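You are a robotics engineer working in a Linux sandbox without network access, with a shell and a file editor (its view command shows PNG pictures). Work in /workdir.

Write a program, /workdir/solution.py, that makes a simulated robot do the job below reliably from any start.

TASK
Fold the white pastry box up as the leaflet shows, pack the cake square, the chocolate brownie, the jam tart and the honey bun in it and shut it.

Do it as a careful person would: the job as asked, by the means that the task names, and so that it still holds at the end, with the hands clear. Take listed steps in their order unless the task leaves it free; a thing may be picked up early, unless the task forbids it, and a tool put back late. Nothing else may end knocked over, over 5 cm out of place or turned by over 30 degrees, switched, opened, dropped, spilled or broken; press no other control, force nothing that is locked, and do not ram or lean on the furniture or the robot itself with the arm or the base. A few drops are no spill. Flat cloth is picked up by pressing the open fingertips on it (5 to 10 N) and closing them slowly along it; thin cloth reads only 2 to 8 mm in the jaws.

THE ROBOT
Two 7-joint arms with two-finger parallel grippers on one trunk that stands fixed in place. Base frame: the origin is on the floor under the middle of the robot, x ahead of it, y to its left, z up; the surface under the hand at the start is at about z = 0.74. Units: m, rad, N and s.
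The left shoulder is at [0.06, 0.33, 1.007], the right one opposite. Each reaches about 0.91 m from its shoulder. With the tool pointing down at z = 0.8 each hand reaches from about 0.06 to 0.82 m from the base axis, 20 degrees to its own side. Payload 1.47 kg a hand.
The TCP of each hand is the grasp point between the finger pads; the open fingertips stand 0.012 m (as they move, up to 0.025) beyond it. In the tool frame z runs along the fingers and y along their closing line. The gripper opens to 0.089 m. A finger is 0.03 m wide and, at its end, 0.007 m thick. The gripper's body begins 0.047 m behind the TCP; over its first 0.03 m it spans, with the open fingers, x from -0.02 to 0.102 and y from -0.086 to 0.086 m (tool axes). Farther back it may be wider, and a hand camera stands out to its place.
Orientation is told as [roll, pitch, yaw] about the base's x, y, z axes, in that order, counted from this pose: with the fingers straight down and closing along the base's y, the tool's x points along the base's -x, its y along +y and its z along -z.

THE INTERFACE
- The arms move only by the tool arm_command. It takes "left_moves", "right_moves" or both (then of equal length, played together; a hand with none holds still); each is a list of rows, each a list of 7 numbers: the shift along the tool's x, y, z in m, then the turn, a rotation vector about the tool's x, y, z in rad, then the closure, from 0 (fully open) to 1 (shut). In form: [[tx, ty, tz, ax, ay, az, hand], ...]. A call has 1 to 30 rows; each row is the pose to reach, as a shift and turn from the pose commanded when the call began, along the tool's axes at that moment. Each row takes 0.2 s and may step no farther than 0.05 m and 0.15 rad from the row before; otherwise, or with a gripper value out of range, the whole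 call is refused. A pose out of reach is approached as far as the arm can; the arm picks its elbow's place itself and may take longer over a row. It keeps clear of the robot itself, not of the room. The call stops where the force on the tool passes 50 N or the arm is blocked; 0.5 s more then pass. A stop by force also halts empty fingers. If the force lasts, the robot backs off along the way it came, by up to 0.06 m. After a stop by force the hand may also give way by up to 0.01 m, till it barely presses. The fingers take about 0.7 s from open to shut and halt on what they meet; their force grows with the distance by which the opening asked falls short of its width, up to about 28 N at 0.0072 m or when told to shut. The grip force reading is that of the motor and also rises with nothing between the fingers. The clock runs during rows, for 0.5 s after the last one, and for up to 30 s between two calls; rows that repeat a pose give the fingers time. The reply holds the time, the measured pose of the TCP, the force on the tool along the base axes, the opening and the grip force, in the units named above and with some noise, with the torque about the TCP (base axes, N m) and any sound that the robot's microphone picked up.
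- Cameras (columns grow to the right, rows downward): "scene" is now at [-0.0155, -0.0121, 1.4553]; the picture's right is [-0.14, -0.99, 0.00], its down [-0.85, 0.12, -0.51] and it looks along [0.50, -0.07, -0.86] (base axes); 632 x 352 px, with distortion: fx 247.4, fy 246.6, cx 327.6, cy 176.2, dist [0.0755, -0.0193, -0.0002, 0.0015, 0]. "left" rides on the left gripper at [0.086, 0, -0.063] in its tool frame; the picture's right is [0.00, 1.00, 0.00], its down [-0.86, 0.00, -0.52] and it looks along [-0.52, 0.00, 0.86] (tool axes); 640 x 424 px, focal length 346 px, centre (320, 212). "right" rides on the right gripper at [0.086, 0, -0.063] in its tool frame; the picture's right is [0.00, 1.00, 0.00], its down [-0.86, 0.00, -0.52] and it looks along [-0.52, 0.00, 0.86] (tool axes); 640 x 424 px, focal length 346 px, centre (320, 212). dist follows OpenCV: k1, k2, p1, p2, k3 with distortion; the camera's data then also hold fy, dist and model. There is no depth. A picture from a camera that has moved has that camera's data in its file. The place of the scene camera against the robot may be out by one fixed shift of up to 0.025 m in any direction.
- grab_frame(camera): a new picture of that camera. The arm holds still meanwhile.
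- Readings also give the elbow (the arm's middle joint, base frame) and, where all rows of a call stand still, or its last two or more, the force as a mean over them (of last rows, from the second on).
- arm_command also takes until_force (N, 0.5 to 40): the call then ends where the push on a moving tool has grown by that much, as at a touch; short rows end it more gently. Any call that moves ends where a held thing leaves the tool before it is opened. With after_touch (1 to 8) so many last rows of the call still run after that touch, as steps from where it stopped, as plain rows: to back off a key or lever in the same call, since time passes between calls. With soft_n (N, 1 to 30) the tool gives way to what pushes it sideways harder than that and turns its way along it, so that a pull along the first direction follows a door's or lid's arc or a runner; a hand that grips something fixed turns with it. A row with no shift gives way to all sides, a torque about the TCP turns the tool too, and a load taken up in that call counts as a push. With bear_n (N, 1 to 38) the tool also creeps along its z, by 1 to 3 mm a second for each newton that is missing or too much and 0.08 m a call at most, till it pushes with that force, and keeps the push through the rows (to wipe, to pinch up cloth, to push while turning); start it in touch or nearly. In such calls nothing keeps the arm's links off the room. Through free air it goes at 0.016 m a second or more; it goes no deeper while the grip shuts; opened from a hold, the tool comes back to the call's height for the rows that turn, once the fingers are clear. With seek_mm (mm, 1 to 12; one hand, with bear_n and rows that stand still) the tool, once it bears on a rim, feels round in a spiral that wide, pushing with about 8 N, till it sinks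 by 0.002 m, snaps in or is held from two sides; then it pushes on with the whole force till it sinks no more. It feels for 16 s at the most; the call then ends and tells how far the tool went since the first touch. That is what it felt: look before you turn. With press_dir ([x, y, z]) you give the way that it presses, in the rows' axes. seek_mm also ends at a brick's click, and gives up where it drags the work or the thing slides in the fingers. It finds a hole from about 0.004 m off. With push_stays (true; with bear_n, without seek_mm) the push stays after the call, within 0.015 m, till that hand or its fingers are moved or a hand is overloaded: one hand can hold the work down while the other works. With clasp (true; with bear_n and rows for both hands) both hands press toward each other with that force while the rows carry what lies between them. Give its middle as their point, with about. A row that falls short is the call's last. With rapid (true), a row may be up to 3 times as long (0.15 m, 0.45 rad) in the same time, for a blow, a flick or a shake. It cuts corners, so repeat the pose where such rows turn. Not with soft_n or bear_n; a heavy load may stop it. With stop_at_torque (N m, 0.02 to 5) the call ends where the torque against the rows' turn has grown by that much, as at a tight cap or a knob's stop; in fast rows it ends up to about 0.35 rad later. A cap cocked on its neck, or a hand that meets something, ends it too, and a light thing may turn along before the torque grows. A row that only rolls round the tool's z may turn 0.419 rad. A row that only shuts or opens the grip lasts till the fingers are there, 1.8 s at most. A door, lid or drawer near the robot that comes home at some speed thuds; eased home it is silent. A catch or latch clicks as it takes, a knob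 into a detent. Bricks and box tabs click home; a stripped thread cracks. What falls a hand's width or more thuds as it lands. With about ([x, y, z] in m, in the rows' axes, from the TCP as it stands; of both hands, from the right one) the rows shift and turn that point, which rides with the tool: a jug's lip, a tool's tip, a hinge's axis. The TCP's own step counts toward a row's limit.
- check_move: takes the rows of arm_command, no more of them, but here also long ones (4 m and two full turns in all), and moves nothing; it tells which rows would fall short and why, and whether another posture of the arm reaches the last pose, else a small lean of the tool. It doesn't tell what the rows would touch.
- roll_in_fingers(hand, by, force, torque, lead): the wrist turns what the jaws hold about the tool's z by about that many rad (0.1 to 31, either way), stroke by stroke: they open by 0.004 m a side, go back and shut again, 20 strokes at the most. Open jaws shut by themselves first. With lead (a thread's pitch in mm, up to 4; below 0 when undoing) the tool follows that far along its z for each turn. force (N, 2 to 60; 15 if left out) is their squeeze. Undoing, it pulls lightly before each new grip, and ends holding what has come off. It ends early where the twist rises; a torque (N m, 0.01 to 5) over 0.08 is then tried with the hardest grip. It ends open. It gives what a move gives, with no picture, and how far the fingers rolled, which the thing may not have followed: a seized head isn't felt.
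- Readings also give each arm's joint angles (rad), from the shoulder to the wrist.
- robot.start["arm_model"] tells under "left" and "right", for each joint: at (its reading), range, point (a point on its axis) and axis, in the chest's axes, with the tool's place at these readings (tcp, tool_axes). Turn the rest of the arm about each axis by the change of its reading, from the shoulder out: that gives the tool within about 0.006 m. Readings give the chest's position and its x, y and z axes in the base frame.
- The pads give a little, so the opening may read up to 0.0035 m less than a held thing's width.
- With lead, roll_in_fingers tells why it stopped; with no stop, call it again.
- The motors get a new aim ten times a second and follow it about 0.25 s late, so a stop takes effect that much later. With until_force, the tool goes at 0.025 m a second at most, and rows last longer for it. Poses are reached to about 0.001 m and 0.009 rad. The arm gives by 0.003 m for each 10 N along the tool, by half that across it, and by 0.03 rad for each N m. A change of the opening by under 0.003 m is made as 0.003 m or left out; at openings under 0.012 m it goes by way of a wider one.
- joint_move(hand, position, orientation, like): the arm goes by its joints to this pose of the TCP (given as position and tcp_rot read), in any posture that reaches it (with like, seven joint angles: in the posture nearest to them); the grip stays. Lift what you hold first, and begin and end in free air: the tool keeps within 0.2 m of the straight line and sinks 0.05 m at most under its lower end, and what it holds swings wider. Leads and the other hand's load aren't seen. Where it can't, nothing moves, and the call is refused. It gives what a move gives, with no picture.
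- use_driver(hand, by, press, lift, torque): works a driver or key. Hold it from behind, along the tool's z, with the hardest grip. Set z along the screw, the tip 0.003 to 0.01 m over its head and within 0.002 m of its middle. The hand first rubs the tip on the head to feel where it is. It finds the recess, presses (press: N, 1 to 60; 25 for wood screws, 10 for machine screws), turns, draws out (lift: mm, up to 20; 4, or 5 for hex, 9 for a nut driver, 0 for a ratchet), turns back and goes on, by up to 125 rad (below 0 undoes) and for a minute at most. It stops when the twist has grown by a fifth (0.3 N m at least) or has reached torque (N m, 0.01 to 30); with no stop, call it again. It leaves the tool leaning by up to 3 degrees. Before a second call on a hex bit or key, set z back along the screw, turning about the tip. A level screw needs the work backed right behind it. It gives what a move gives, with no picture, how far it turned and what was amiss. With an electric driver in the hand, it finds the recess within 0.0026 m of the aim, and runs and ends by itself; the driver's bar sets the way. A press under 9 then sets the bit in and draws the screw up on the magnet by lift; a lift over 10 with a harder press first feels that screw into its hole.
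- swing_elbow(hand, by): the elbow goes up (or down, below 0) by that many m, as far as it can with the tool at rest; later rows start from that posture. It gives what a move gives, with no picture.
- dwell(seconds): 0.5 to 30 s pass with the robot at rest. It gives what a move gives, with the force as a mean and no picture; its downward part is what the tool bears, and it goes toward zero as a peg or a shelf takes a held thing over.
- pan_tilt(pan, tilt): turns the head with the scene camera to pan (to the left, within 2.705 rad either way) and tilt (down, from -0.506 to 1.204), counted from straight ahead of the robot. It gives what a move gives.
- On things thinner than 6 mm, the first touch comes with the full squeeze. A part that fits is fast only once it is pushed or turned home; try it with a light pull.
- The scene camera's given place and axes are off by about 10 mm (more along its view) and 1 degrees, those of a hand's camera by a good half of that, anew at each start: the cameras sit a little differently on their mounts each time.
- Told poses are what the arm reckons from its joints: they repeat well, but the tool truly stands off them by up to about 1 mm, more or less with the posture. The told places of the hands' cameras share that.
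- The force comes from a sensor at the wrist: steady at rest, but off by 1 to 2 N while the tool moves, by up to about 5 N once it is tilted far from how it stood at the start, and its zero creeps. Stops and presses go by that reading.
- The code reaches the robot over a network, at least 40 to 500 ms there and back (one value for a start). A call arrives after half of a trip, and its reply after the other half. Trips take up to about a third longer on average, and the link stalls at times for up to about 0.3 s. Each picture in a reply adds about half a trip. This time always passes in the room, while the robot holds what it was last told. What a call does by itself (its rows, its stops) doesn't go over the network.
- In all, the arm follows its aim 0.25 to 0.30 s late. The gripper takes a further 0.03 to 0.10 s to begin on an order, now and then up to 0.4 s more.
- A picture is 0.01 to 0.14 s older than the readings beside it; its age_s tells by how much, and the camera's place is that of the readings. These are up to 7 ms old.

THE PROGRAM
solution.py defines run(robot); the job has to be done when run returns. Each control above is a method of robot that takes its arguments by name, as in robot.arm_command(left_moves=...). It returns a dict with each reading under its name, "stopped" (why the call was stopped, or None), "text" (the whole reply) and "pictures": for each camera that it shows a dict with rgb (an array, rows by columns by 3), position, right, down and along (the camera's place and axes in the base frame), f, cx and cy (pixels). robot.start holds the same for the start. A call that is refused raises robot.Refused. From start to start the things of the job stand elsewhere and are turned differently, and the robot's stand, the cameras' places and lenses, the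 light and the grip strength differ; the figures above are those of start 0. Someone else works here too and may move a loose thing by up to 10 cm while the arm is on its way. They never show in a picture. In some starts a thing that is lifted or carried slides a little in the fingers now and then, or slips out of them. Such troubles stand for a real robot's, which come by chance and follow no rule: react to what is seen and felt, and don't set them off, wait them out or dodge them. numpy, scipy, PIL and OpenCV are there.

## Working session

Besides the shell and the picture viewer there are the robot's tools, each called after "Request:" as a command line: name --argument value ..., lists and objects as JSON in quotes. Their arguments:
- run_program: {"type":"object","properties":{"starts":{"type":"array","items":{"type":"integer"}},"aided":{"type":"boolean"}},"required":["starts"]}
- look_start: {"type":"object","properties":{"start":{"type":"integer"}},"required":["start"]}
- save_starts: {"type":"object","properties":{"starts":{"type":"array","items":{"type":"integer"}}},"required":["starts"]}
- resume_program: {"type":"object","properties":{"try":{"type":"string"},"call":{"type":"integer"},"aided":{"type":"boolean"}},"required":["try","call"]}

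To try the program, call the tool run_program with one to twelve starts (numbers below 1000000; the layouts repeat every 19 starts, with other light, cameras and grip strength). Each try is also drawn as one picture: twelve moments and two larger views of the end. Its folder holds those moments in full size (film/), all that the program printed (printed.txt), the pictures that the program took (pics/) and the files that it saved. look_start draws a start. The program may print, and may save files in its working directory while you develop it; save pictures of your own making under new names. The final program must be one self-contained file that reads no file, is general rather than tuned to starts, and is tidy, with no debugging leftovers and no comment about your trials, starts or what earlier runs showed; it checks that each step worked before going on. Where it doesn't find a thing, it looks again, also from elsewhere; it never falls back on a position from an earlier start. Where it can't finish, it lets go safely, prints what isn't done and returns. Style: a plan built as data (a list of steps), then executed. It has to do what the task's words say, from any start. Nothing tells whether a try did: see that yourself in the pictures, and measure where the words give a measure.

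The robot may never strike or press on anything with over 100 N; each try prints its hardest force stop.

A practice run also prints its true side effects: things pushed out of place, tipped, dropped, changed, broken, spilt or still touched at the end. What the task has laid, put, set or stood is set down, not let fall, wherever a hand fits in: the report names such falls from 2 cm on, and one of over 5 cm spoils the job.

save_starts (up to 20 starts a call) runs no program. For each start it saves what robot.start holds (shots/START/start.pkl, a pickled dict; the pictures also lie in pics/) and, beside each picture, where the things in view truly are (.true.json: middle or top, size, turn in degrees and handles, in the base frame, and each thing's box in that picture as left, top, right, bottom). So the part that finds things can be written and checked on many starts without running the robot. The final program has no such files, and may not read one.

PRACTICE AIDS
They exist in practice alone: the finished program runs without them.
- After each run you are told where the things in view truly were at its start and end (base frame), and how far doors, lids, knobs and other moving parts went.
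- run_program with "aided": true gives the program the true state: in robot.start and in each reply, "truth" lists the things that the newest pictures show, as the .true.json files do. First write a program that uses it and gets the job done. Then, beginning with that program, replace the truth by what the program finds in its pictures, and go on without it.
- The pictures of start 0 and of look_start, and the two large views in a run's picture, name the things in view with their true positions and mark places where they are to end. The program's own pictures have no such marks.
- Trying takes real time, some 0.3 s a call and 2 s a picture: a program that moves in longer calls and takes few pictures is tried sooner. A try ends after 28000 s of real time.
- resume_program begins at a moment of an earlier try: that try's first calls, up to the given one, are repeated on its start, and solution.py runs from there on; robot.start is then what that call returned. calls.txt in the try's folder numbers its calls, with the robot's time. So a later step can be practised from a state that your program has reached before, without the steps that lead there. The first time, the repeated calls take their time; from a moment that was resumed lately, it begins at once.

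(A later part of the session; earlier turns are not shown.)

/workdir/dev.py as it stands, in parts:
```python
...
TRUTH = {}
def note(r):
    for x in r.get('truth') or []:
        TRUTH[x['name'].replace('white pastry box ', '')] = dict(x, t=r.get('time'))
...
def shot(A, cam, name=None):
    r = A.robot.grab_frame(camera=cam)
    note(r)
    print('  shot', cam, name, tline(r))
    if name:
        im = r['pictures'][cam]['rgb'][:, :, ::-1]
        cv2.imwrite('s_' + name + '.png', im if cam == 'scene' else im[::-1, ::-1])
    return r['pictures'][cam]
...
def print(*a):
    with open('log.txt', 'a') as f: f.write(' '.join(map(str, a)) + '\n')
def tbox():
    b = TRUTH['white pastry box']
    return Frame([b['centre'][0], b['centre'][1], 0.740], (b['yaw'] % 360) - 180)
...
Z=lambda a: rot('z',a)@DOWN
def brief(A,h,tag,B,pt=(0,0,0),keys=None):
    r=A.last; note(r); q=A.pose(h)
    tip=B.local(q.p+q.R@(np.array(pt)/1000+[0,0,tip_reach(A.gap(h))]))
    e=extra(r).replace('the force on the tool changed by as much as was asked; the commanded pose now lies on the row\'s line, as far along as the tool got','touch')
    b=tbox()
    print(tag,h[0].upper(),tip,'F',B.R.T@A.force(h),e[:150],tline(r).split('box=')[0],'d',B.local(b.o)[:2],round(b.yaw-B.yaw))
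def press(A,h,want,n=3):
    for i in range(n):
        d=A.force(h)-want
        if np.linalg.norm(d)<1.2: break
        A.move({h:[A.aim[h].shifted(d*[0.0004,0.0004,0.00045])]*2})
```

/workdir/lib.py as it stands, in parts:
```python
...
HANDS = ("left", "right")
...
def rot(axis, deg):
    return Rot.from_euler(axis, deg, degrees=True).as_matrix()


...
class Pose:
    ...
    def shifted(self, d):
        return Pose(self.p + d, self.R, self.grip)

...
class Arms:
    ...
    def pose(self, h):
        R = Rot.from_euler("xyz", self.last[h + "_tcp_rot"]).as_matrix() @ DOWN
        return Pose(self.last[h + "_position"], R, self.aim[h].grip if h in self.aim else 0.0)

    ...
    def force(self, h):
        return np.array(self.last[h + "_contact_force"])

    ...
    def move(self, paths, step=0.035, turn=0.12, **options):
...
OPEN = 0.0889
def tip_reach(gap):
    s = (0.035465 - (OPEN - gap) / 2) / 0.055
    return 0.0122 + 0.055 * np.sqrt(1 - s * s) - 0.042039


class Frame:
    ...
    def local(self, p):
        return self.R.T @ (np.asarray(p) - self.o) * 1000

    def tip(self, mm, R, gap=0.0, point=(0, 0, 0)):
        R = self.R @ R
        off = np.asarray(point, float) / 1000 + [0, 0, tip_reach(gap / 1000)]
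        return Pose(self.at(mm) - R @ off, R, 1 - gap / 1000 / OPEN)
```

```bash
cd /workdir; cat runs/016*/log.txt | cut -c1-270; tail -2 runs/016*/calls.txt
```

```text
  shot right None  box=[0.383, -0.165, 0.741] -176.0 tilt 0
  shot scene None  box=[0.383, -0.165, 0.741] -176.0 tilt 0
floor R [-135.   -30.3    0.4] F [ 0.6 -0.4  1.8] stopped in row 6 (right hand): touch   d [0. 0.] 0
floor R [-135.3  -30.1    0.5] F [ 0.1 -0.8  1. ]    d [0. 0.] 0
hold L [105.   -0.9   3.3] F [ 1.9 -0.8 14.9]    d [ 0.9 -1.1] 0
[ 483.5 -154.4  754.3] [ 487.5 -158.3  767.7]
edge R [-130.5  -29.7    0.5] F [-0.1  0.1  0.2]    d [ 0.9 -1.1] 0
edge R [-129.3  -29.8    0.7] F [-2.5  1.   0. ]    d [ 0.9 -1.1] 0
0.5 R [-129.3  -29.8    1.8] F [-3.8  1.1 -0.4]    d [ 0.9 -1.1] 0
    Fn 3.8 Ft 0.4
1 R [-129.2  -29.9    4.1] F [-3.7  1.1 -0.4]  Ls=1  d [ 0.9 -1.1] 0
    Fn 3.7 Ft 0.5
2 R [-129.3  -29.9    7. ] F [-3.7  1.2 -0.6]  Ls=2 Rs=0 bw=1  d [ 0.9 -1.1] 0
    Fn 3.7 Ft 0.7
4 R [-128.5  -30.1   14.6] F [-4.3  1.4 -0.5]  Ls=4 Rs=1 bw=1  d [ 0.9 -1.1] 0
    Fn 4.3 Ft 0.8
7 R [-127.6  -30.1   25.1] F [-3.1 -1.6 -0.6]  Ls=6 Rs=2 fw=1 bw=2  d [ 0.9 -1.1] 0
    Fn 3.0 Ft 1.0
10 R [-125.9  -30.1   35.5] F [-4.9 -1.3 -0.4]  Ls=9 Rs=3 fw=1 bw=3  d [ 1.9 -1.1] 0
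    Fn 4.8 Ft 1.2
15 R [-122.   -30.1   54. ] F [-4.1  0.1 -0.6]  Ls=13 Rs=4 fw=1 bw=4  d [ 2.9 -1.2] 0
    Fn 3.8 Ft 1.6
20 R [-115.   -29.3   71.6] F [-0.2  0.  -0.2]  Rs=0 Rfe=1 Rbe=1  d [-0.1 -1. ] 0
    Fn 0.1 Ft 0.3
  shot right 1 Rs=0 Rfe=1 Rbe=1 box=[0.383, -0.166, 0.742] -176.0 tilt 0
  shot scene 2 Rs=0 Rfe=1 Rbe=1 box=[0.383, -0.166, 0.742] -176.0 tilt 0
rest R [-165.9  -29.    71.5] F [0.  0.1 0. ]  Rs=0 Rfe=1 Rbe=1  d [-0.1 -1. ] 0
[ 483.5 -154.4  754.3] [ 487.4 -158.2  767.7]
rest L [104.3  -0.9  84.5] F [0.3 0.1 0.4]  Rs=0 Rfe=1 Rbe=1  d [-1.   0.1] 0
[ 487.4 -158.2  847.7] [ 486.8 -158.4  848.9]
  shot right 3 Rs=0 Rfe=1 Rbe=1 box=[0.382, -0.165, 0.742] -176.0 tilt 0
29 45.7 s arm_command
30 45.9 s grab_frame
```

```bash
cd /workdir
cat > e2.py <<'EOF'
def run(robot):
    A=Arms(robot); note(robot.start); B=tbox()
    A.move({'left':[B.tip([40,200,200],Z(a)) for a in (90,180,270)],'right':[B.tip([-140,-60,200],Z(0))]},turn=0.145)
    shot(A,'right'); shot(A,'scene')
    O=lambda l,p,y: rot('z',y)@rot('y',-l)@rot('x',p)@Z(-90)
    gap,pt=88.9,(15,-44.45,0)
    d=B.R@[1,0,0]
    T=lambda x,z,R=O(3.5,0,0): B.tip([x,-10,z],R,gap,pt)
    A.move({'right':[T(-140,40),T(-135,8)]})
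    A.move({'right':T(-135,-6)},step=0.002,until_force=3.5); brief(A,'right','floor',B,pt)
    q=A.pose('right'); z0=B.local(q.p+q.R@[0.015,-0.04445,tip_reach(OPEN)])[2]
    A.move({'right':[T(-135,z0+0.2)]*2},step=0.004)
    A.move({'left':[B.tip([105,-10,100],Z(270)),B.tip([105,-10,8],Z(270))]})
    A.move({'left':B.tip([105,-10,0],Z(270))},step=0.003)
    press(A,'left',B.R@np.array([1,0,18.]),6); brief(A,'left','hold',B)
    B=tbox()
    A.move({'right':[T(-130,z0+0.2)]*2},step=0.002); brief(A,'right','edge',B,pt)
    A.move({'right':[T(-128,z0+0.2)]*2},step=0.001); brief(A,'right','edge',B,pt)
    x=-128+np.clip((3.3+(B.R.T@A.force('right'))[0])*0.6,-1,1.5)
    for z,l,p,y,dx in [(0.2,3.5,0,0,0),(5,3.5,0,0,0),(20,3.5,0,0,1),(20,3.5,10,-4,1),(20,3.5,20,-7,1),(20,20,20,-4,1),(20,35,20,0,1),(20,45,20,0,1),(20,45,20,0,4),(20,45,10,0,8),(20,45,0,0,12),(50,45,0,0,18),(80,45,0,0,28),(110,45,0,0,45)]:
        A.move({'right':[T(x+dx,z0+z,O(l,p,y))]*2},step=0.004,turn=0.06); brief(A,'right',(z,l,p,y,dx),B,pt)
        if z>10 and TRUTH['left side']['now']<1: break
    shot(A,'right','1'); shot(A,'scene','2')
    A.move({'right':[T(-120,25,O(45,0,0)),T(-160,15,O(45,0,0))]},step=0.01); brief(A,'right','rest',B,pt)
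    A.move({'left':A.pose('left').shifted([0,0,0.08])}); brief(A,'left','rest',B)
EOF
./mk e2.py
```

```text
(no output)
```

Request:
run_program --starts '[18]' --aided true

```text
start 18: the program ran to its end; ended at 42 s after 23 calls; force stops 0; side effects: none; picture: runs/017_start18/film.png
truly, at the start (base frame, m): white pastry box middle [0.48, -0.14, 0.741], turned 177.0 degrees; cake square middle [0.537, 0.125, 0.752], turned 17.0 degrees; white pastry box inside top [0.48, -0.142, 0.743], turned 177.0 degrees; chocolate brownie middle [0.423, 0.221, 0.751], turned -24.0 degrees; jam tart middle [0.594, 0.251, 0.75], turned 78.0 degrees; honey bun middle [0.501, 0.304, 0.752], turned -173.0 degrees; folded yellow t-shirt middle [0.46, 0.451, 0.77], turned -89.0 degrees; folded pink t-shirt middle [0.466, 0.457, 0.75], turned -91.0 degrees; white pastry box right side middle [0.374, -0.134, 0.741], turned to 0.0 degrees (shut 90.0, open 0.0); white pastry box inner wall middle [0.49, 0.026, 0.741], turned to 0.0 degrees (shut 90.0, open 0.0); white pastry box right front ear middle [0.381, -0.022, 0.741], turned to -0.0 degrees (shut 90.0, open 0.0); white pastry box right back ear middle [0.368, -0.244, 0.741], turned to 0.0 degrees (shut 90.0, open 0.0); white pastry box wall top middle [0.488, -0.001, 0.741], turned to -0.0 degrees (shut 90.0, open 0.0); white pastry box front wall middle [0.487, -0.029, 0.741], turned to -0.0 degrees (shut 90.0, open 0.0); t-shirt leaflet middle [0.789, 0.35, 0.873], turned -90.0 degrees; white pastry box back wall middle [0.474, -0.251, 0.741], turned to -0.0 degrees (shut 90.0, open 0.0)
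truly, at the end (base frame, m): white pastry box middle [0.48, -0.14, 0.742], turned 177.0 degrees; cake square middle [0.537, 0.125, 0.752], turned 17.0 degrees; white pastry box inside top [0.479, -0.141, 0.743], turned 177.0 degrees; chocolate brownie middle [0.423, 0.221, 0.751], turned -24.0 degrees; jam tart middle [0.594, 0.251, 0.75], turned 78.0 degrees; honey bun middle [0.501, 0.304, 0.752], turned -173.0 degrees; white pastry box right side middle [0.374, -0.133, 0.742], turned to 1.2 degrees (shut 90.0, open 0.0); white pastry box right back ear middle [0.367, -0.244, 0.742], turned to -0.0 degrees (shut 90.0, open 0.0); white pastry box left side middle [0.585, -0.146, 0.742], turned to 0.0 degrees (shut 90.0, open 0.0); white pastry box left back ear middle [0.579, -0.256, 0.742], turned to 0.0 degrees (shut 90.0, open 0.0); white pastry box right front ear middle [0.38, -0.021, 0.742], turned to -0.0 degrees (shut 90.0, open 0.0); box leaflet middle [0.741, -0.19, 0.873], turned -95.0 degrees; white pastry box left front ear middle [0.592, -0.033, 0.742], turned to 0.0 degrees (shut 90.0, open 0.0); white pastry box back wall middle [0.473, -0.251, 0.742], turned to -0.0 degrees (shut 90.0, open 0.0); white pastry box front wall middle [0.486, -0.028, 0.742], turned to 0.5 degrees (shut 90.0, open 0.0); white pastry box right lid wing middle [0.371, -0.354, 0.742], turned to -0.0 degrees (shut 90.0, open 0.0)
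truly, parts that move: white pastry box right side turns from 90 (shut) to 0 (open) degrees: 0 at the start, 0 to 1.5 on the way, 1.2 at the end; white pastry box inner wall turns from 90 (shut) to 0 (open) degrees: 0 at the start, 0 to 0 on the way, 0 at the end; white pastry box right front ear turns from 90 (shut) to 0 (open) degrees: -0 at the start, -0 to -0 on the way, -0 at the end; white pastry box right back ear turns from 90 (shut) to 0 (open) degrees: 0 at the start, 0 to 0 on the way, -0 at the end; white pastry box wall top turns from 90 (shut) to 0 (open) degrees: -0 at the start, -0 to -0 on the way, -0 at the end; white pastry box front wall turns from 90 (shut) to 0 (open) degrees: -0 at the start, -0 to 0.7 on the way, 0.5 at the end; white pastry box back wall turns from 90 (shut) to 0 (open) degrees: -0 at the start, -0 to 1.6 on the way, -0 at the end; white pastry box left front ear turns from 90 (shut) to 0 (open) degrees: -0 at the start, -0 to -0 on the way, 0 at the end
```

```bash
cd /workdir; cat runs/017*/log.txt | cut -c1-270; tail -2 runs/017*/calls.txt
```

```text
  shot right None  box=[0.48, -0.14, 0.741] 177.0 tilt 0
  shot scene None  box=[0.48, -0.14, 0.741] 177.0 tilt 0
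floor R [-135.3   -9.9    0.8] F [-0.   0.7  0.9] stopped in row 6 (right hand): touch   d [0. 0.] 0
hold L [104.9 -10.2   2.5] F [ 0.6  0.4 17.5]    d [0. 0.] 0
edge R [-130.8   -9.9    1. ] F [-0.3  0.5 -0.3]    d [0. 0.] 0
edge R [-129.4  -10.3    0.9] F [-2.5  0.6  0. ]    d [0. 0.] 0
(0.2, 3.5, 0, 0, 0) R [-129.3  -10.3    1. ] F [-4.9 -0.1  1.7]    d [0. 0.] 0
(5, 3.5, 0, 0, 0) R [-129.2  -10.5    5.5] F [-4.3  0.4 -0.4]  Ls=1 Rs=0  d [0. 0.] 0
(20, 3.5, 0, 0, 1) R [-128.1  -10.2   19.6] F [-3.6  0.6 -0.9]  Ls=5 Rs=2 fw=1 bw=2  d [1.  0.1] 0
(20, 3.5, 10, -4, 1) R [-126.9   -9.9   21.4] F [-0.3  0.4 -0.1]  Rs=1 fw=0  d [0. 0.] 0
  shot right 1 Rs=1 fw=0 box=[0.48, -0.14, 0.741] 177.0 tilt 0
  shot scene 2 Rs=1 fw=0 box=[0.48, -0.14, 0.741] 177.0 tilt 0
rest R [-160.9  -10.3   14.6] F [ 0.   1.  -0.3]  Rs=1 fw=0  d [0. 0.] 0
rest L [104.5  -9.3  82.3] F [ 0.  -0.1  0. ]  Rs=1 fw=0  d [0. 0.] 0
22 40.0 s arm_command
23 41.4 s arm_command
```

```bash
cd /workdir && cat lib.py && cat dev.py && cat mk && cat mont && cat e2.py
```

```text
import numpy as np
import cv2
from scipy.spatial.transform import Rotation as Rot

HANDS = ("left", "right")
DOWN = np.diag([-1.0, 1.0, -1.0])


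def rot(axis, deg):
    return Rot.from_euler(axis, deg, degrees=True).as_matrix()


def unit(v):
    v = np.asarray(v, float)
    return v / np.linalg.norm(v)


def turn_between(a, b):
    return Rot.from_matrix(a.T @ b).as_rotvec()


class Pose:
    def __init__(self, p, R, grip=None):
        self.p, self.R, self.grip = np.array(p, float), np.array(R, float), grip

    def shifted(self, d):
        return Pose(self.p + d, self.R, self.grip)

    def toward(self, other, t):
        R = self.R @ Rot.from_rotvec(t * turn_between(self.R, other.R)).as_matrix()
        return Pose(self.p + t * (other.p - self.p), R, self.grip + t * (other.grip - self.grip))


class Arms:
    def __init__(self, robot):
        self.robot = robot
        self.last = robot.start
        self.aim = {}
        for h in HANDS:
            self.aim[h] = self.pose(h)
            self.aim[h].grip = float(np.clip(1 - self.gap(h) / 0.0889, 0, 1))

    def pose(self, h):
        R = Rot.from_euler("xyz", self.last[h + "_tcp_rot"]).as_matrix() @ DOWN
        return Pose(self.last[h + "_position"], R, self.aim[h].grip if h in self.aim else 0.0)

    def gap(self, h):
        return self.last[h + "_finger_gap"]

    def force(self, h):
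        return np.array(self.last[h + "_contact_force"])

    def rows(self, paths, step, turn):
        n = max(len(p) for p in paths.values())
        out = {h: [] for h in paths}
        at = {h: self.aim[h] for h in paths}
        for i in range(n):
            to = {}
            for h, p in paths.items():
                q = p[min(i, len(p) - 1)]
                to[h] = Pose(q.p, q.R, at[h].grip if q.grip is None else q.grip)
            k = max(max(np.linalg.norm(to[h].p - at[h].p) / step,
                        np.linalg.norm(turn_between(at[h].R, to[h].R)) / turn) for h in paths)
            k = max(1, int(np.ceil(k - 1e-6)))
            for h in paths:
                out[h] += [at[h].toward(to[h], (j + 1) / k) for j in range(k)]
            at = to
        return out

    def move(self, paths, step=0.035, turn=0.12, **options):
        paths = {h: p if isinstance(p, list) else [p] for h, p in paths.items()}
        rows = self.rows(paths, step, turn)
        n = len(next(iter(rows.values())))
        for i in range(0, n, 30):
            args = {}
            for h, r in rows.items():
                a = self.aim[h]
                args[h + "_moves"] = [[*map(float, a.R.T @ (q.p - a.p)), *map(float, turn_between(a.R, q.R)),
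                                       float(np.clip(q.grip, 0, 1))] for q in r[i:i + 30]]
            self.last = self.robot.arm_command(**args, **options)
            for h, r in rows.items():
                self.aim[h] = r[i:i + 30][-1]
            if self.last["stopped"] or "bear_n" in options or "soft_n" in options:
                for h in rows:
                    self.aim[h] = self.pose(h)
            if self.last["stopped"]:
                break
        return self.last["stopped"]


OPEN = 0.0889


def tip_reach(gap):
    s = (0.035465 - (OPEN - gap) / 2) / 0.055
    return 0.0122 + 0.055 * np.sqrt(1 - s * s) - 0.042039


class Frame:
    def __init__(self, origin, yaw):
        self.o, self.yaw = np.array(origin, float), yaw
        self.R = rot("z", yaw)

    def at(self, mm):
        return self.o + self.R @ np.asarray(mm, float) / 1000

    def local(self, p):
        return self.R.T @ (np.asarray(p) - self.o) * 1000

    def tip(self, mm, R, gap=0.0, point=(0, 0, 0)):
        R = self.R @ R
        off = np.asarray(point, float) / 1000 + [0, 0, tip_reach(gap / 1000)]
        return Pose(self.at(mm) - R @ off, R, 1 - gap / 1000 / OPEN)

import json, pickle
np.set_printoptions(precision=1, suppress=True, linewidth=200)
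TRUTH = {}
def note(r):
    for x in r.get('truth') or []:
        TRUTH[x['name'].replace('white pastry box ', '')] = dict(x, t=r.get('time'))
SHORT = {'left side':'Ls','right side':'Rs','left front ear':'Lfe','right front ear':'Rfe','left back ear':'Lbe','right back ear':'Rbe','front wall':'fw','wall top':'wt','inner wall':'iw','back wall':'bw','lid':'lid','left lid wing':'Lw','right lid wing':'Rw','lid flap':'flap'}
def tline(r):
    T = {x['name'].replace('white pastry box ', ''): x for x in r.get('truth') or []}
    s = ' '.join(f"{b}={T[a]['now']:.0f}" for a, b in SHORT.items() if a in T and abs(T[a]['now'])>0.4)
    b = T.get('white pastry box')
    return s + (f" box={b['centre']} {b['yaw']} tilt {b['tilt']}" if b else '')
def extra(r):
    skip=('time','left_','right_','chest','head','left joints','right joints')
    return ' | '.join(l for l in r['text'].split('\n') if not l.startswith(skip))
def shot(A, cam, name=None):
    r = A.robot.grab_frame(camera=cam)
    note(r)
    print('  shot', cam, name, tline(r))
    if name:
        im = r['pictures'][cam]['rgb'][:, :, ::-1]
        cv2.imwrite('s_' + name + '.png', im if cam == 'scene' else im[::-1, ::-1])
    return r['pictures'][cam]
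def show(A, h, tag=''):
    r = A.last; note(r)
    print(tag, h, 't', r['time'], 'p', A.pose(h).p * 1000, 'err', (A.pose(h).p - A.aim[h].p) * 1000, 'F', A.force(h), 'gap', A.gap(h), r['stopped'] or '', extra(r), tline(r))
_LOG = []
def print(*a):
    with open('log.txt', 'a') as f: f.write(' '.join(map(str, a)) + '\n')
def tbox():
    b = TRUTH['white pastry box']
    return Frame([b['centre'][0], b['centre'][1], 0.740], (b['yaw'] % 360) - 180)
def show(A, h, tag='', B=None):
    r = A.last; note(r); B = B or tbox(); q = A.pose(h)
    tip = B.local(q.p + q.R[:, 2] * tip_reach(A.gap(h)))
    e = extra(r).replace('the force on the tool changed by as much as was asked; the commanded pose now lies on the row\'s line, as far along as the tool got','touch')
    print(tag, h[0].upper(), 'tip', tip, 'err', B.R.T @ (q.p - A.aim[h].p) * 1000, 'F', B.R.T @ A.force(h), 'gap', round(A.gap(h)*1000,1), e, tline(r))
def yawed(h, A, to, z=None):
    """spin the vertical tool to an absolute yaw through its free range"""
    R = A.aim[h].R @ DOWN.T; s = 1 if h == 'left' else -1
    y = s * np.degrees(np.arctan2(R[1, 0], R[0, 0])); y = (y + 40) % 360 - 40
    return [s * v for v in np.linspace(y, s * to, 4)[1:]]
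Z=lambda a: rot('z',a)@DOWN
def brief(A,h,tag,B,pt=(0,0,0),keys=None):
    r=A.last; note(r); q=A.pose(h)
    tip=B.local(q.p+q.R@(np.array(pt)/1000+[0,0,tip_reach(A.gap(h))]))
    e=extra(r).replace('the force on the tool changed by as much as was asked; the commanded pose now lies on the row\'s line, as far along as the tool got','touch')
    b=tbox()
    print(tag,h[0].upper(),tip,'F',B.R.T@A.force(h),e[:150],tline(r).split('box=')[0],'d',B.local(b.o)[:2],round(b.yaw-B.yaw))
def press(A,h,want,n=3):
    for i in range(n):
        d=A.force(h)-want
        if np.linalg.norm(d)<1.2: break
        A.move({h:[A.aim[h].shifted(d*[0.0004,0.0004,0.00045])]*2})
#!/bin/bash
cd /workdir; cat lib.py dev.py "$@" > solution.py; python3 -m py_compile solution.py
#!/usr/bin/env python3
import sys,glob,cv2,numpy as np,os
# mont RUNNUM cols scale [names...]
d=sorted(glob.glob(f'/workdir/runs/{int(sys.argv[1]):03d}_*'))[0]
cols=int(sys.argv[2]); sc=float(sys.argv[3])
fs=[f for n in sys.argv[4:] for f in sorted(glob.glob(f'{d}/s_{n}.png'))] or sorted(glob.glob(d+'/s_*.png'))
ims=[]
for f in fs:
    im=cv2.imread(f)
    if im.shape[0]==352 and os.environ.get('CROP'):
        x,y,w=map(int,os.environ['CROP'].split(',')); im=im[y:y+w*424//640,x:x+w]
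    im=cv2.resize(im,(int(640*sc),int(424*sc)),interpolation=cv2.INTER_CUBIC if sc>=1 else cv2.INTER_AREA)
    cv2.putText(im,os.path.basename(f)[2:-4],(4,16),0,0.55,(0,255,255),1); ims.append(im)
while len(ims)%cols: ims.append(ims[0]*0)
cv2.imwrite('/workdir/v/a.png',np.vstack([np.hstack(ims[i:i+cols]) for i in range(0,len(ims),cols)]))
def run(robot):
    A=Arms(robot); note(robot.start); B=tbox()
    A.move({'left':[B.tip([40,200,200],Z(a)) for a in (90,180,270)],'right':[B.tip([-140,-60,200],Z(0))]},turn=0.145)
    shot(A,'right'); shot(A,'scene')
    O=lambda l,p,y: rot('z',y)@rot('y',-l)@rot('x',p)@Z(-90)
    gap,pt=88.9,(15,-44.45,0)
    d=B.R@[1,0,0]
    T=lambda x,z,R=O(3.5,0,0): B.tip([x,-10,z],R,gap,pt)
    A.move({'right':[T(-140,40),T(-135,8)]})
    A.move({'right':T(-135,-6)},step=0.002,until_force=3.5); brief(A,'right','floor',B,pt)
    q=A.pose('right'); z0=B.local(q.p+q.R@[0.015,-0.04445,tip_reach(OPEN)])[2]
    A.move({'right':[T(-135,z0+0.2)]*2},step=0.004)
    A.move({'left':[B.tip([105,-10,100],Z(270)),B.tip([105,-10,8],Z(270))]})
    A.move({'left':B.tip([105,-10,0],Z(270))},step=0.003)
    press(A,'left',B.R@np.array([1,0,18.]),6); brief(A,'left','hold',B)
    B=tbox()
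    A.move({'right':[T(-130,z0+0.2)]*2},step=0.002); brief(A,'right','edge',B,pt)
    A.move({'right':[T(-128,z0+0.2)]*2},step=0.001); brief(A,'right','edge',B,pt)
    x=-128+np.clip((3.3+(B.R.T@A.force('right'))[0])*0.6,-1,1.5)
    for z,l,p,y,dx in [(0.2,3.5,0,0,0),(5,3.5,0,0,0),(20,3.5,0,0,1),(20,3.5,10,-4,1),(20,3.5,20,-7,1),(20,20,20,-4,1),(20,35,20,0,1),(20,45,20,0,1),(20,45,20,0,4),(20,45,10,0,8),(20,45,0,0,12),(50,45,0,0,18),(80,45,0,0,28),(110,45,0,0,45)]:
        A.move({'right':[T(x+dx,z0+z,O(l,p,y))]*2},step=0.004,turn=0.06); brief(A,'right',(z,l,p,y,dx),B,pt)
        if z>10 and TRUTH['left side']['now']<1: break
    shot(A,'right','1'); shot(A,'scene','2')
    A.move({'right':[T(-120,25,O(45,0,0)),T(-160,15,O(45,0,0))]},step=0.01); brief(A,'right','rest',B,pt)
    A.move({'left':A.pose('left').shifted([0,0,0.08])}); brief(A,'left','rest',B)
```

```bash
cd /workdir && ls && ls runs && ls shots/0 shots/0/pics && ls start0/pics
```

```text
__pycache__
dev.py
e1.py
e2.py
e3.py
lib.py
mk
mont
pics
runs
shots
solution.py
start0
v
002_start1
003_start5
004_start5
005_start5
006_start13
007_start5
008_start5
009_start5
010_start15
011_start15
012_start15
013_start15
014_start15
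015_start17
016_start17
017_start18
shots/0:
pics
start.pkl

shots/0/pics:
000_left.json
000_left.png
000_left.true.json
000_right.json
000_right.png
000_right.true.json
000_scene.json
000_scene.png
000_scene.true.json
000_left.json
000_left.png
000_right.json
000_right.png
000_scene.json
000_scene.png
```

View /workdir/start0/pics/000_scene.png

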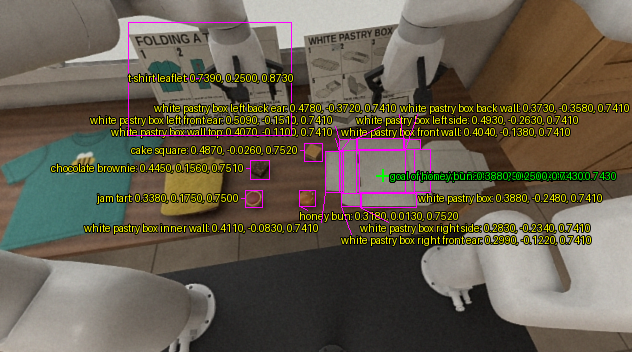

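```bash
cd /workdir && cat shots/0/pics/000_scene.true.json | head -c 6000; ls runs/017_start18; cat runs/017_start18/log.txt; ls v
```

```text
{"time_s": 0.0, "things": [{"name": "white pastry box", "centre": [0.388, -0.248, 0.741], "size": [0.163, 0.173, 0.003], "yaw": 172.0, "tilt": 0, "foot_top_z": [0.74, 0.743], "box": [356, 149, 414, 193]}, {"name": "cake square", "centre": [0.487, -0.026, 0.752], "size": [0.045, 0.045, 0.024], "yaw": -127.0, "tilt": 0, "foot_top_z": [0.74, 0.764], "box": [304, 143, 322, 161]}, {"name": "white pastry box inside", "top": [0.388, -0.25, 0.743], "size": [0.136, 0.136], "yaw": 172.0}, {"name": "chocolate brownie", "centre": [0.445, 0.156, 0.751], "size": [0.048, 0.042, 0.022], "yaw": -36.0, "tilt": 0, "foot_top_z": [0.74, 0.762], "box": [250, 160, 269, 179]}, {"name": "jam tart", "centre": [0.338, 0.175, 0.75], "size": [0.05, 0.05, 0.021], "yaw": 152.0, "tilt": 0, "foot_top_z": [0.74, 0.761], "box": [245, 190, 262, 207]}, {"name": "honey bun", "centre": [0.318, 0.013, 0.752], "size": [0.051, 0.051, 0.024], "yaw": -119.0, "tilt": 0, "foot_top_z": [0.74, 0.764], "box": [299, 190, 315, 206]}, {"name": "white pastry box front wall", "centre": [0.404, -0.138, 0.741], "moves": "turns", "axis": [0.99, -0.14, 0.0], "pivot": [0.4, -0.162, 0.741], "now": -0.0, "shut_open": [90.0, 0.0], "box": [341, 150, 359, 193]}, {"name": "white pastry box left side", "centre": [0.493, -0.263, 0.741], "moves": "turns", "axis": [-0.14, -0.99, 0.0], "pivot": [0.469, -0.259, 0.741], "now": 0.0, "shut_open": [90.0, 0.0], "box": [356, 138, 404, 150]}, {"name": "white pastry box wall top", "centre": [0.407, -0.11, 0.741], "moves": "turns", "axis": [0.99, -0.14, 0.0], "pivot": [0.407, -0.114, 0.741], "now": -0.0, "shut_open": [90.0, 0.0], "box": [339, 151, 343, 192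]}, {"name": "white pastry box right side", "centre": [0.283, -0.234, 0.741], "moves": "turns", "axis": [0.14, 0.99, 0.0], "pivot": [0.307, -0.237, 0.741], "now": -0.0, "shut_open": [90.0, 0.0], "box": [360, 192, 416, 207]}, {"name": "white pastry box left front ear", "centre": [0.509, -0.151, 0.741], "handles": [[0.502, -0.128, 0.741]], "moves": "turns", "axis": [0.99, -0.14, 0.0], "pivot": [0.505, -0.181, 0.741], "now": -0.0, "shut_open": [90.0, 0.0], "box": [339, 139, 357, 150]}, {"name": "white pastry box back wall", "centre": [0.373, -0.358, 0.741], "moves": "turns", "axis": [-0.99, 0.14, 0.0], "pivot": [0.376, -0.334, 0.741], "now": -0.0, "shut_open": [90.0, 0.0], "box": [405, 149, 430, 192]}, {"name": "white pastry box inner wall", "centre": [0.411, -0.083, 0.741], "handles": [[0.413, -0.067, 0.741]], "moves": "turns", "axis": [0.99, -0.14, 0.0], "pivot": [0.408, -0.107, 0.741], "now": 0.0, "shut_open": [90.0, 0.0], "box": [325, 151, 341, 192]}, {"name": "white pastry box right front ear", "centre": [0.299, -0.122, 0.741], "handles": [[0.306, -0.1, 0.741]], "moves": "turns", "axis": [0.99, -0.14, 0.0], "pivot": [0.294, -0.151, 0.741], "now": -0.0, "shut_open": [90.0, 0.0], "box": [341, 193, 361, 206]}, {"name": "t-shirt leaflet", "centre": [0.739, 0.25, 0.873], "size": [0.42, 0.193, 0.265], "yaw": -90.0, "tilt": 0, "foot_top_z": [0.74, 1.005], "box": [128, 22, 291, 135]}, {"name": "white pastry box left back ear", "centre": [0.478, -0.372, 0.741], "handles": [[0.465, -0.392, 0.741]], "moves": "turns", "axis": [-0.99, 0.14, 0.0], "pivot": [0.482, -0.345, 0.741], "now": 0.0, "shut_open": [90.0, 0.0], "box": [403, 139, 420, 149]}]}calls.txt
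film
film.png
log.txt
pics
printed.txt
s_1.png
s_2.png
solution.py
  shot right None  box=[0.48, -0.14, 0.741] 177.0 tilt 0
  shot scene None  box=[0.48, -0.14, 0.741] 177.0 tilt 0
floor R [-135.3   -9.9    0.8] F [-0.   0.7  0.9] stopped in row 6 (right hand): touch   d [0. 0.] 0
hold L [104.9 -10.2   2.5] F [ 0.6  0.4 17.5]    d [0. 0.] 0
edge R [-130.8   -9.9    1. ] F [-0.3  0.5 -0.3]    d [0. 0.] 0
edge R [-129.4  -10.3    0.9] F [-2.5  0.6  0. ]    d [0. 0.] 0
(0.2, 3.5, 0, 0, 0) R [-129.3  -10.3    1. ] F [-4.9 -0.1  1.7]    d [0. 0.] 0
(5, 3.5, 0, 0, 0) R [-129.2  -10.5    5.5] F [-4.3  0.4 -0.4]  Ls=1 Rs=0  d [0. 0.] 0
(20, 3.5, 0, 0, 1) R [-128.1  -10.2   19.6] F [-3.6  0.6 -0.9]  Ls=5 Rs=2 fw=1 bw=2  d [1.  0.1] 0
(20, 3.5, 10, -4, 1) R [-126.9   -9.9   21.4] F [-0.3  0.4 -0.1]  Rs=1 fw=0  d [0. 0.] 0
  shot right 1 Rs=1 fw=0 box=[0.48, -0.14, 0.741] 177.0 tilt 0
  shot scene 2 Rs=1 fw=0 box=[0.48, -0.14, 0.741] 177.0 tilt 0
rest R [-160.9  -10.3   14.6] F [ 0.   1.  -0.3]  Rs=1 fw=0  d [0. 0.] 0
rest L [104.5  -9.3  82.3] F [ 0.  -0.1  0. ]  Rs=1 fw=0  d [0. 0.] 0
a.png
all0.png
all18.png
all9.png
```

```bash
cd /workdir
python3 - <<'E'
import cv2,numpy as np,pickle
ims=[]
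for s in range(19):
    st=pickle.load(open(f'shots/{s}/start.pkl','rb')); p=st['pictures']['scene']
    # top-down rectification at z=0.74
    xs=np.arange(0.72,0.05,-0.0025); ys=np.arange(0.35,-0.85,-0.0025)
    X,Y=np.meshgrid(xs,ys,indexing='ij'); P=np.stack([X,Y,0*X+0.74],-1)-np.array(p['position'])
    R=np.array([p['right'],p['down'],p['along']]); c=P@R.T
    uv,_=cv2.projectPoints(c.reshape(-1,3),np.zeros(3),np.zeros(3),np.array([[p['f'],0,p['cx']],[0,p.get('fy',p['f']),p['cy']],[0,0,1.]]),np.array(p['dist'],float))
    uv=uv.reshape(X.shape+(2,)).astype(np.float32)
    im=cv2.remap(p['rgb'][:,:,::-1].copy(),uv[...,0],uv[...,1],cv2.INTER_CUBIC)
    im=np.clip((im/255.)**0.6*255,0,255).astype(np.uint8)
    im=cv2.resize(im,None,fx=0.8,fy=0.8,interpolation=cv2.INTER_AREA)
    cv2.putText(im,str(s),(4,16),0,0.6,(0,255,255),2); ims.append(im)
ims.append(ims[0]*0)
cv2.imwrite('v/a.png',np.vstack([np.hstack(ims[i:i+4]) for i in range(0,20,4)]))
print(st['pictures']['scene'].keys())
E
```

```text
dict_keys(['position', 'right', 'down', 'along', 'f', 'cx', 'cy', 'fy', 'dist', 'model', 'age_s', 'rgb'])
```

View /workdir/v/a.png

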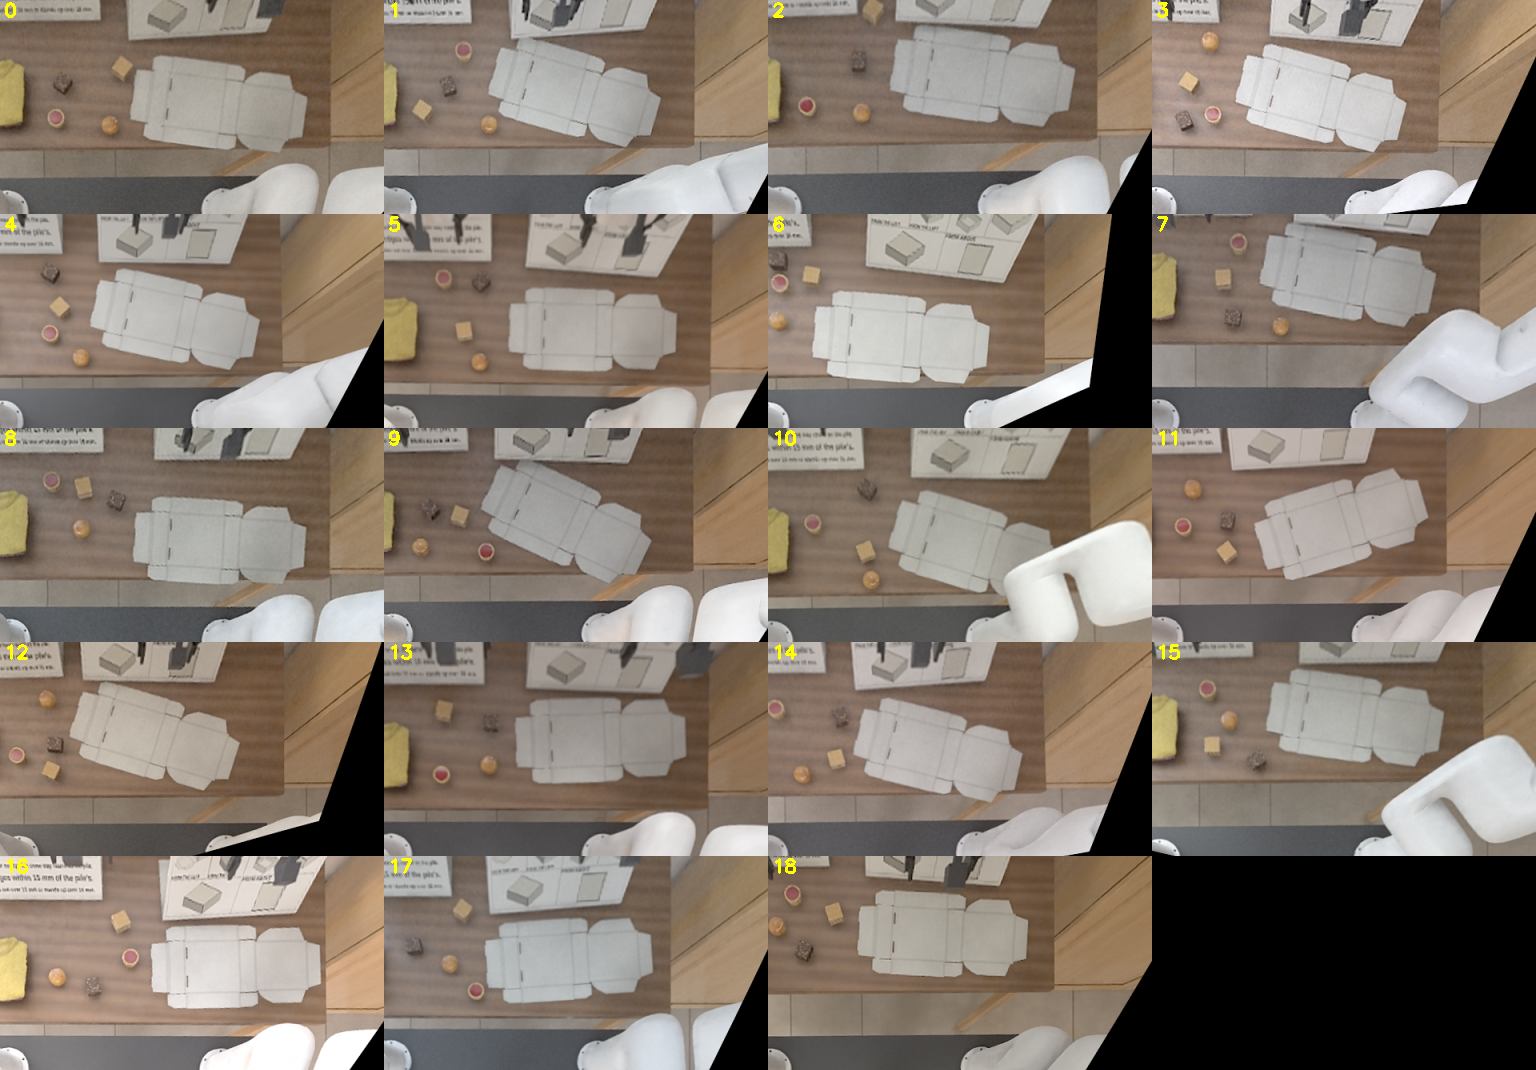

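```bash
cd /workdir && cat >> dev.py <<'E'
def ang(k):
    return TRUTH[k]['now']
def look(A,*cams):
    for c in cams: note(A.robot.grab_frame(camera=c))
def drag(A,B,T):
    pts={'left':[0,60],'right':[0,-220]}; R={'left':Z(-0+270),'right':Z(-270)}
    R={'left':Z(0),'right':Z(0)}
    A.move({h:[B.tip([*pts[h],150],R[h]),B.tip([*pts[h],15],R[h])] for h in HANDS},turn=0.145)
    A.move({h:[B.tip([*pts[h],-0.5],R[h])]*2 for h in HANDS},step=0.005)
    for h in HANDS: brief(A,h,'dragpress',B)
    n=8
    Fs=[Frame(B.o+(T.o-B.o)*t,B.yaw+(T.yaw-B.yaw)*t) for t in np.linspace(0,1,n+1)[1:]]
    A.move({h:[F.tip([*pts[h],-0.5],R[h]) for F in Fs] for h in HANDS},step=0.01)
    for h in HANDS: brief(A,h,'dragged',T)
    A.move({h:[T.tip([*pts[h],120],R[h])] for h in HANDS})
E
cat > e4.py <<'E'
def run(robot):
    A=Arms(robot); note(robot.start); B=tbox()
    T=Frame([0.223+0.131-0.014,B.o[1]-0.005,0.74],0)
    drag(A,B,T)
    A.move({'left':T.tip([0,250,250],Z(0)),'right':T.tip([-100,0,150],Z(-90),70)})
    shot(A,'scene','0'); B=tbox(); print(B.o,B.yaw)
    O=lambda l: rot('y',-l)@Z(-90)
    P=lambda l,g,z,x=-80: B.tip([x,0,z+max(0,-6*np.sin(np.radians(l)))],O(l),g,(0,g/2,0))
    def br(tag): brief(A,'right',tag,B,(0,A.gap('right')*500,0)); print('    gap',A.gap('right'),A.last['right_gripper_force'])
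    A.move({'right':[P(10,56,40),P(10,56,10)]}); shot(A,'right','1')
    A.move({'right':[P(10,56,-2)]*2},step=0.004); br('press')
    A.move({'right':[P(10,52,-2)]*3}); br('52')
    A.move({'right':[P(10,48,-2)]*3}); br('48')
    for l in (5,0,-10,-20,-30,-35):
        A.move({'right':[P(l,48,-2)]*2},turn=0.06); br(l)
    shot(A,'right','2'); shot(A,'scene','3')
    A.move({'right':[P(-35,75,-2)]*4}); br('open')
    A.move({'right':[P(0,75,-2)]*2}); br('back')
    shot(A,'right','4')
E
./mk e4.py
```

```text
(no output)
```

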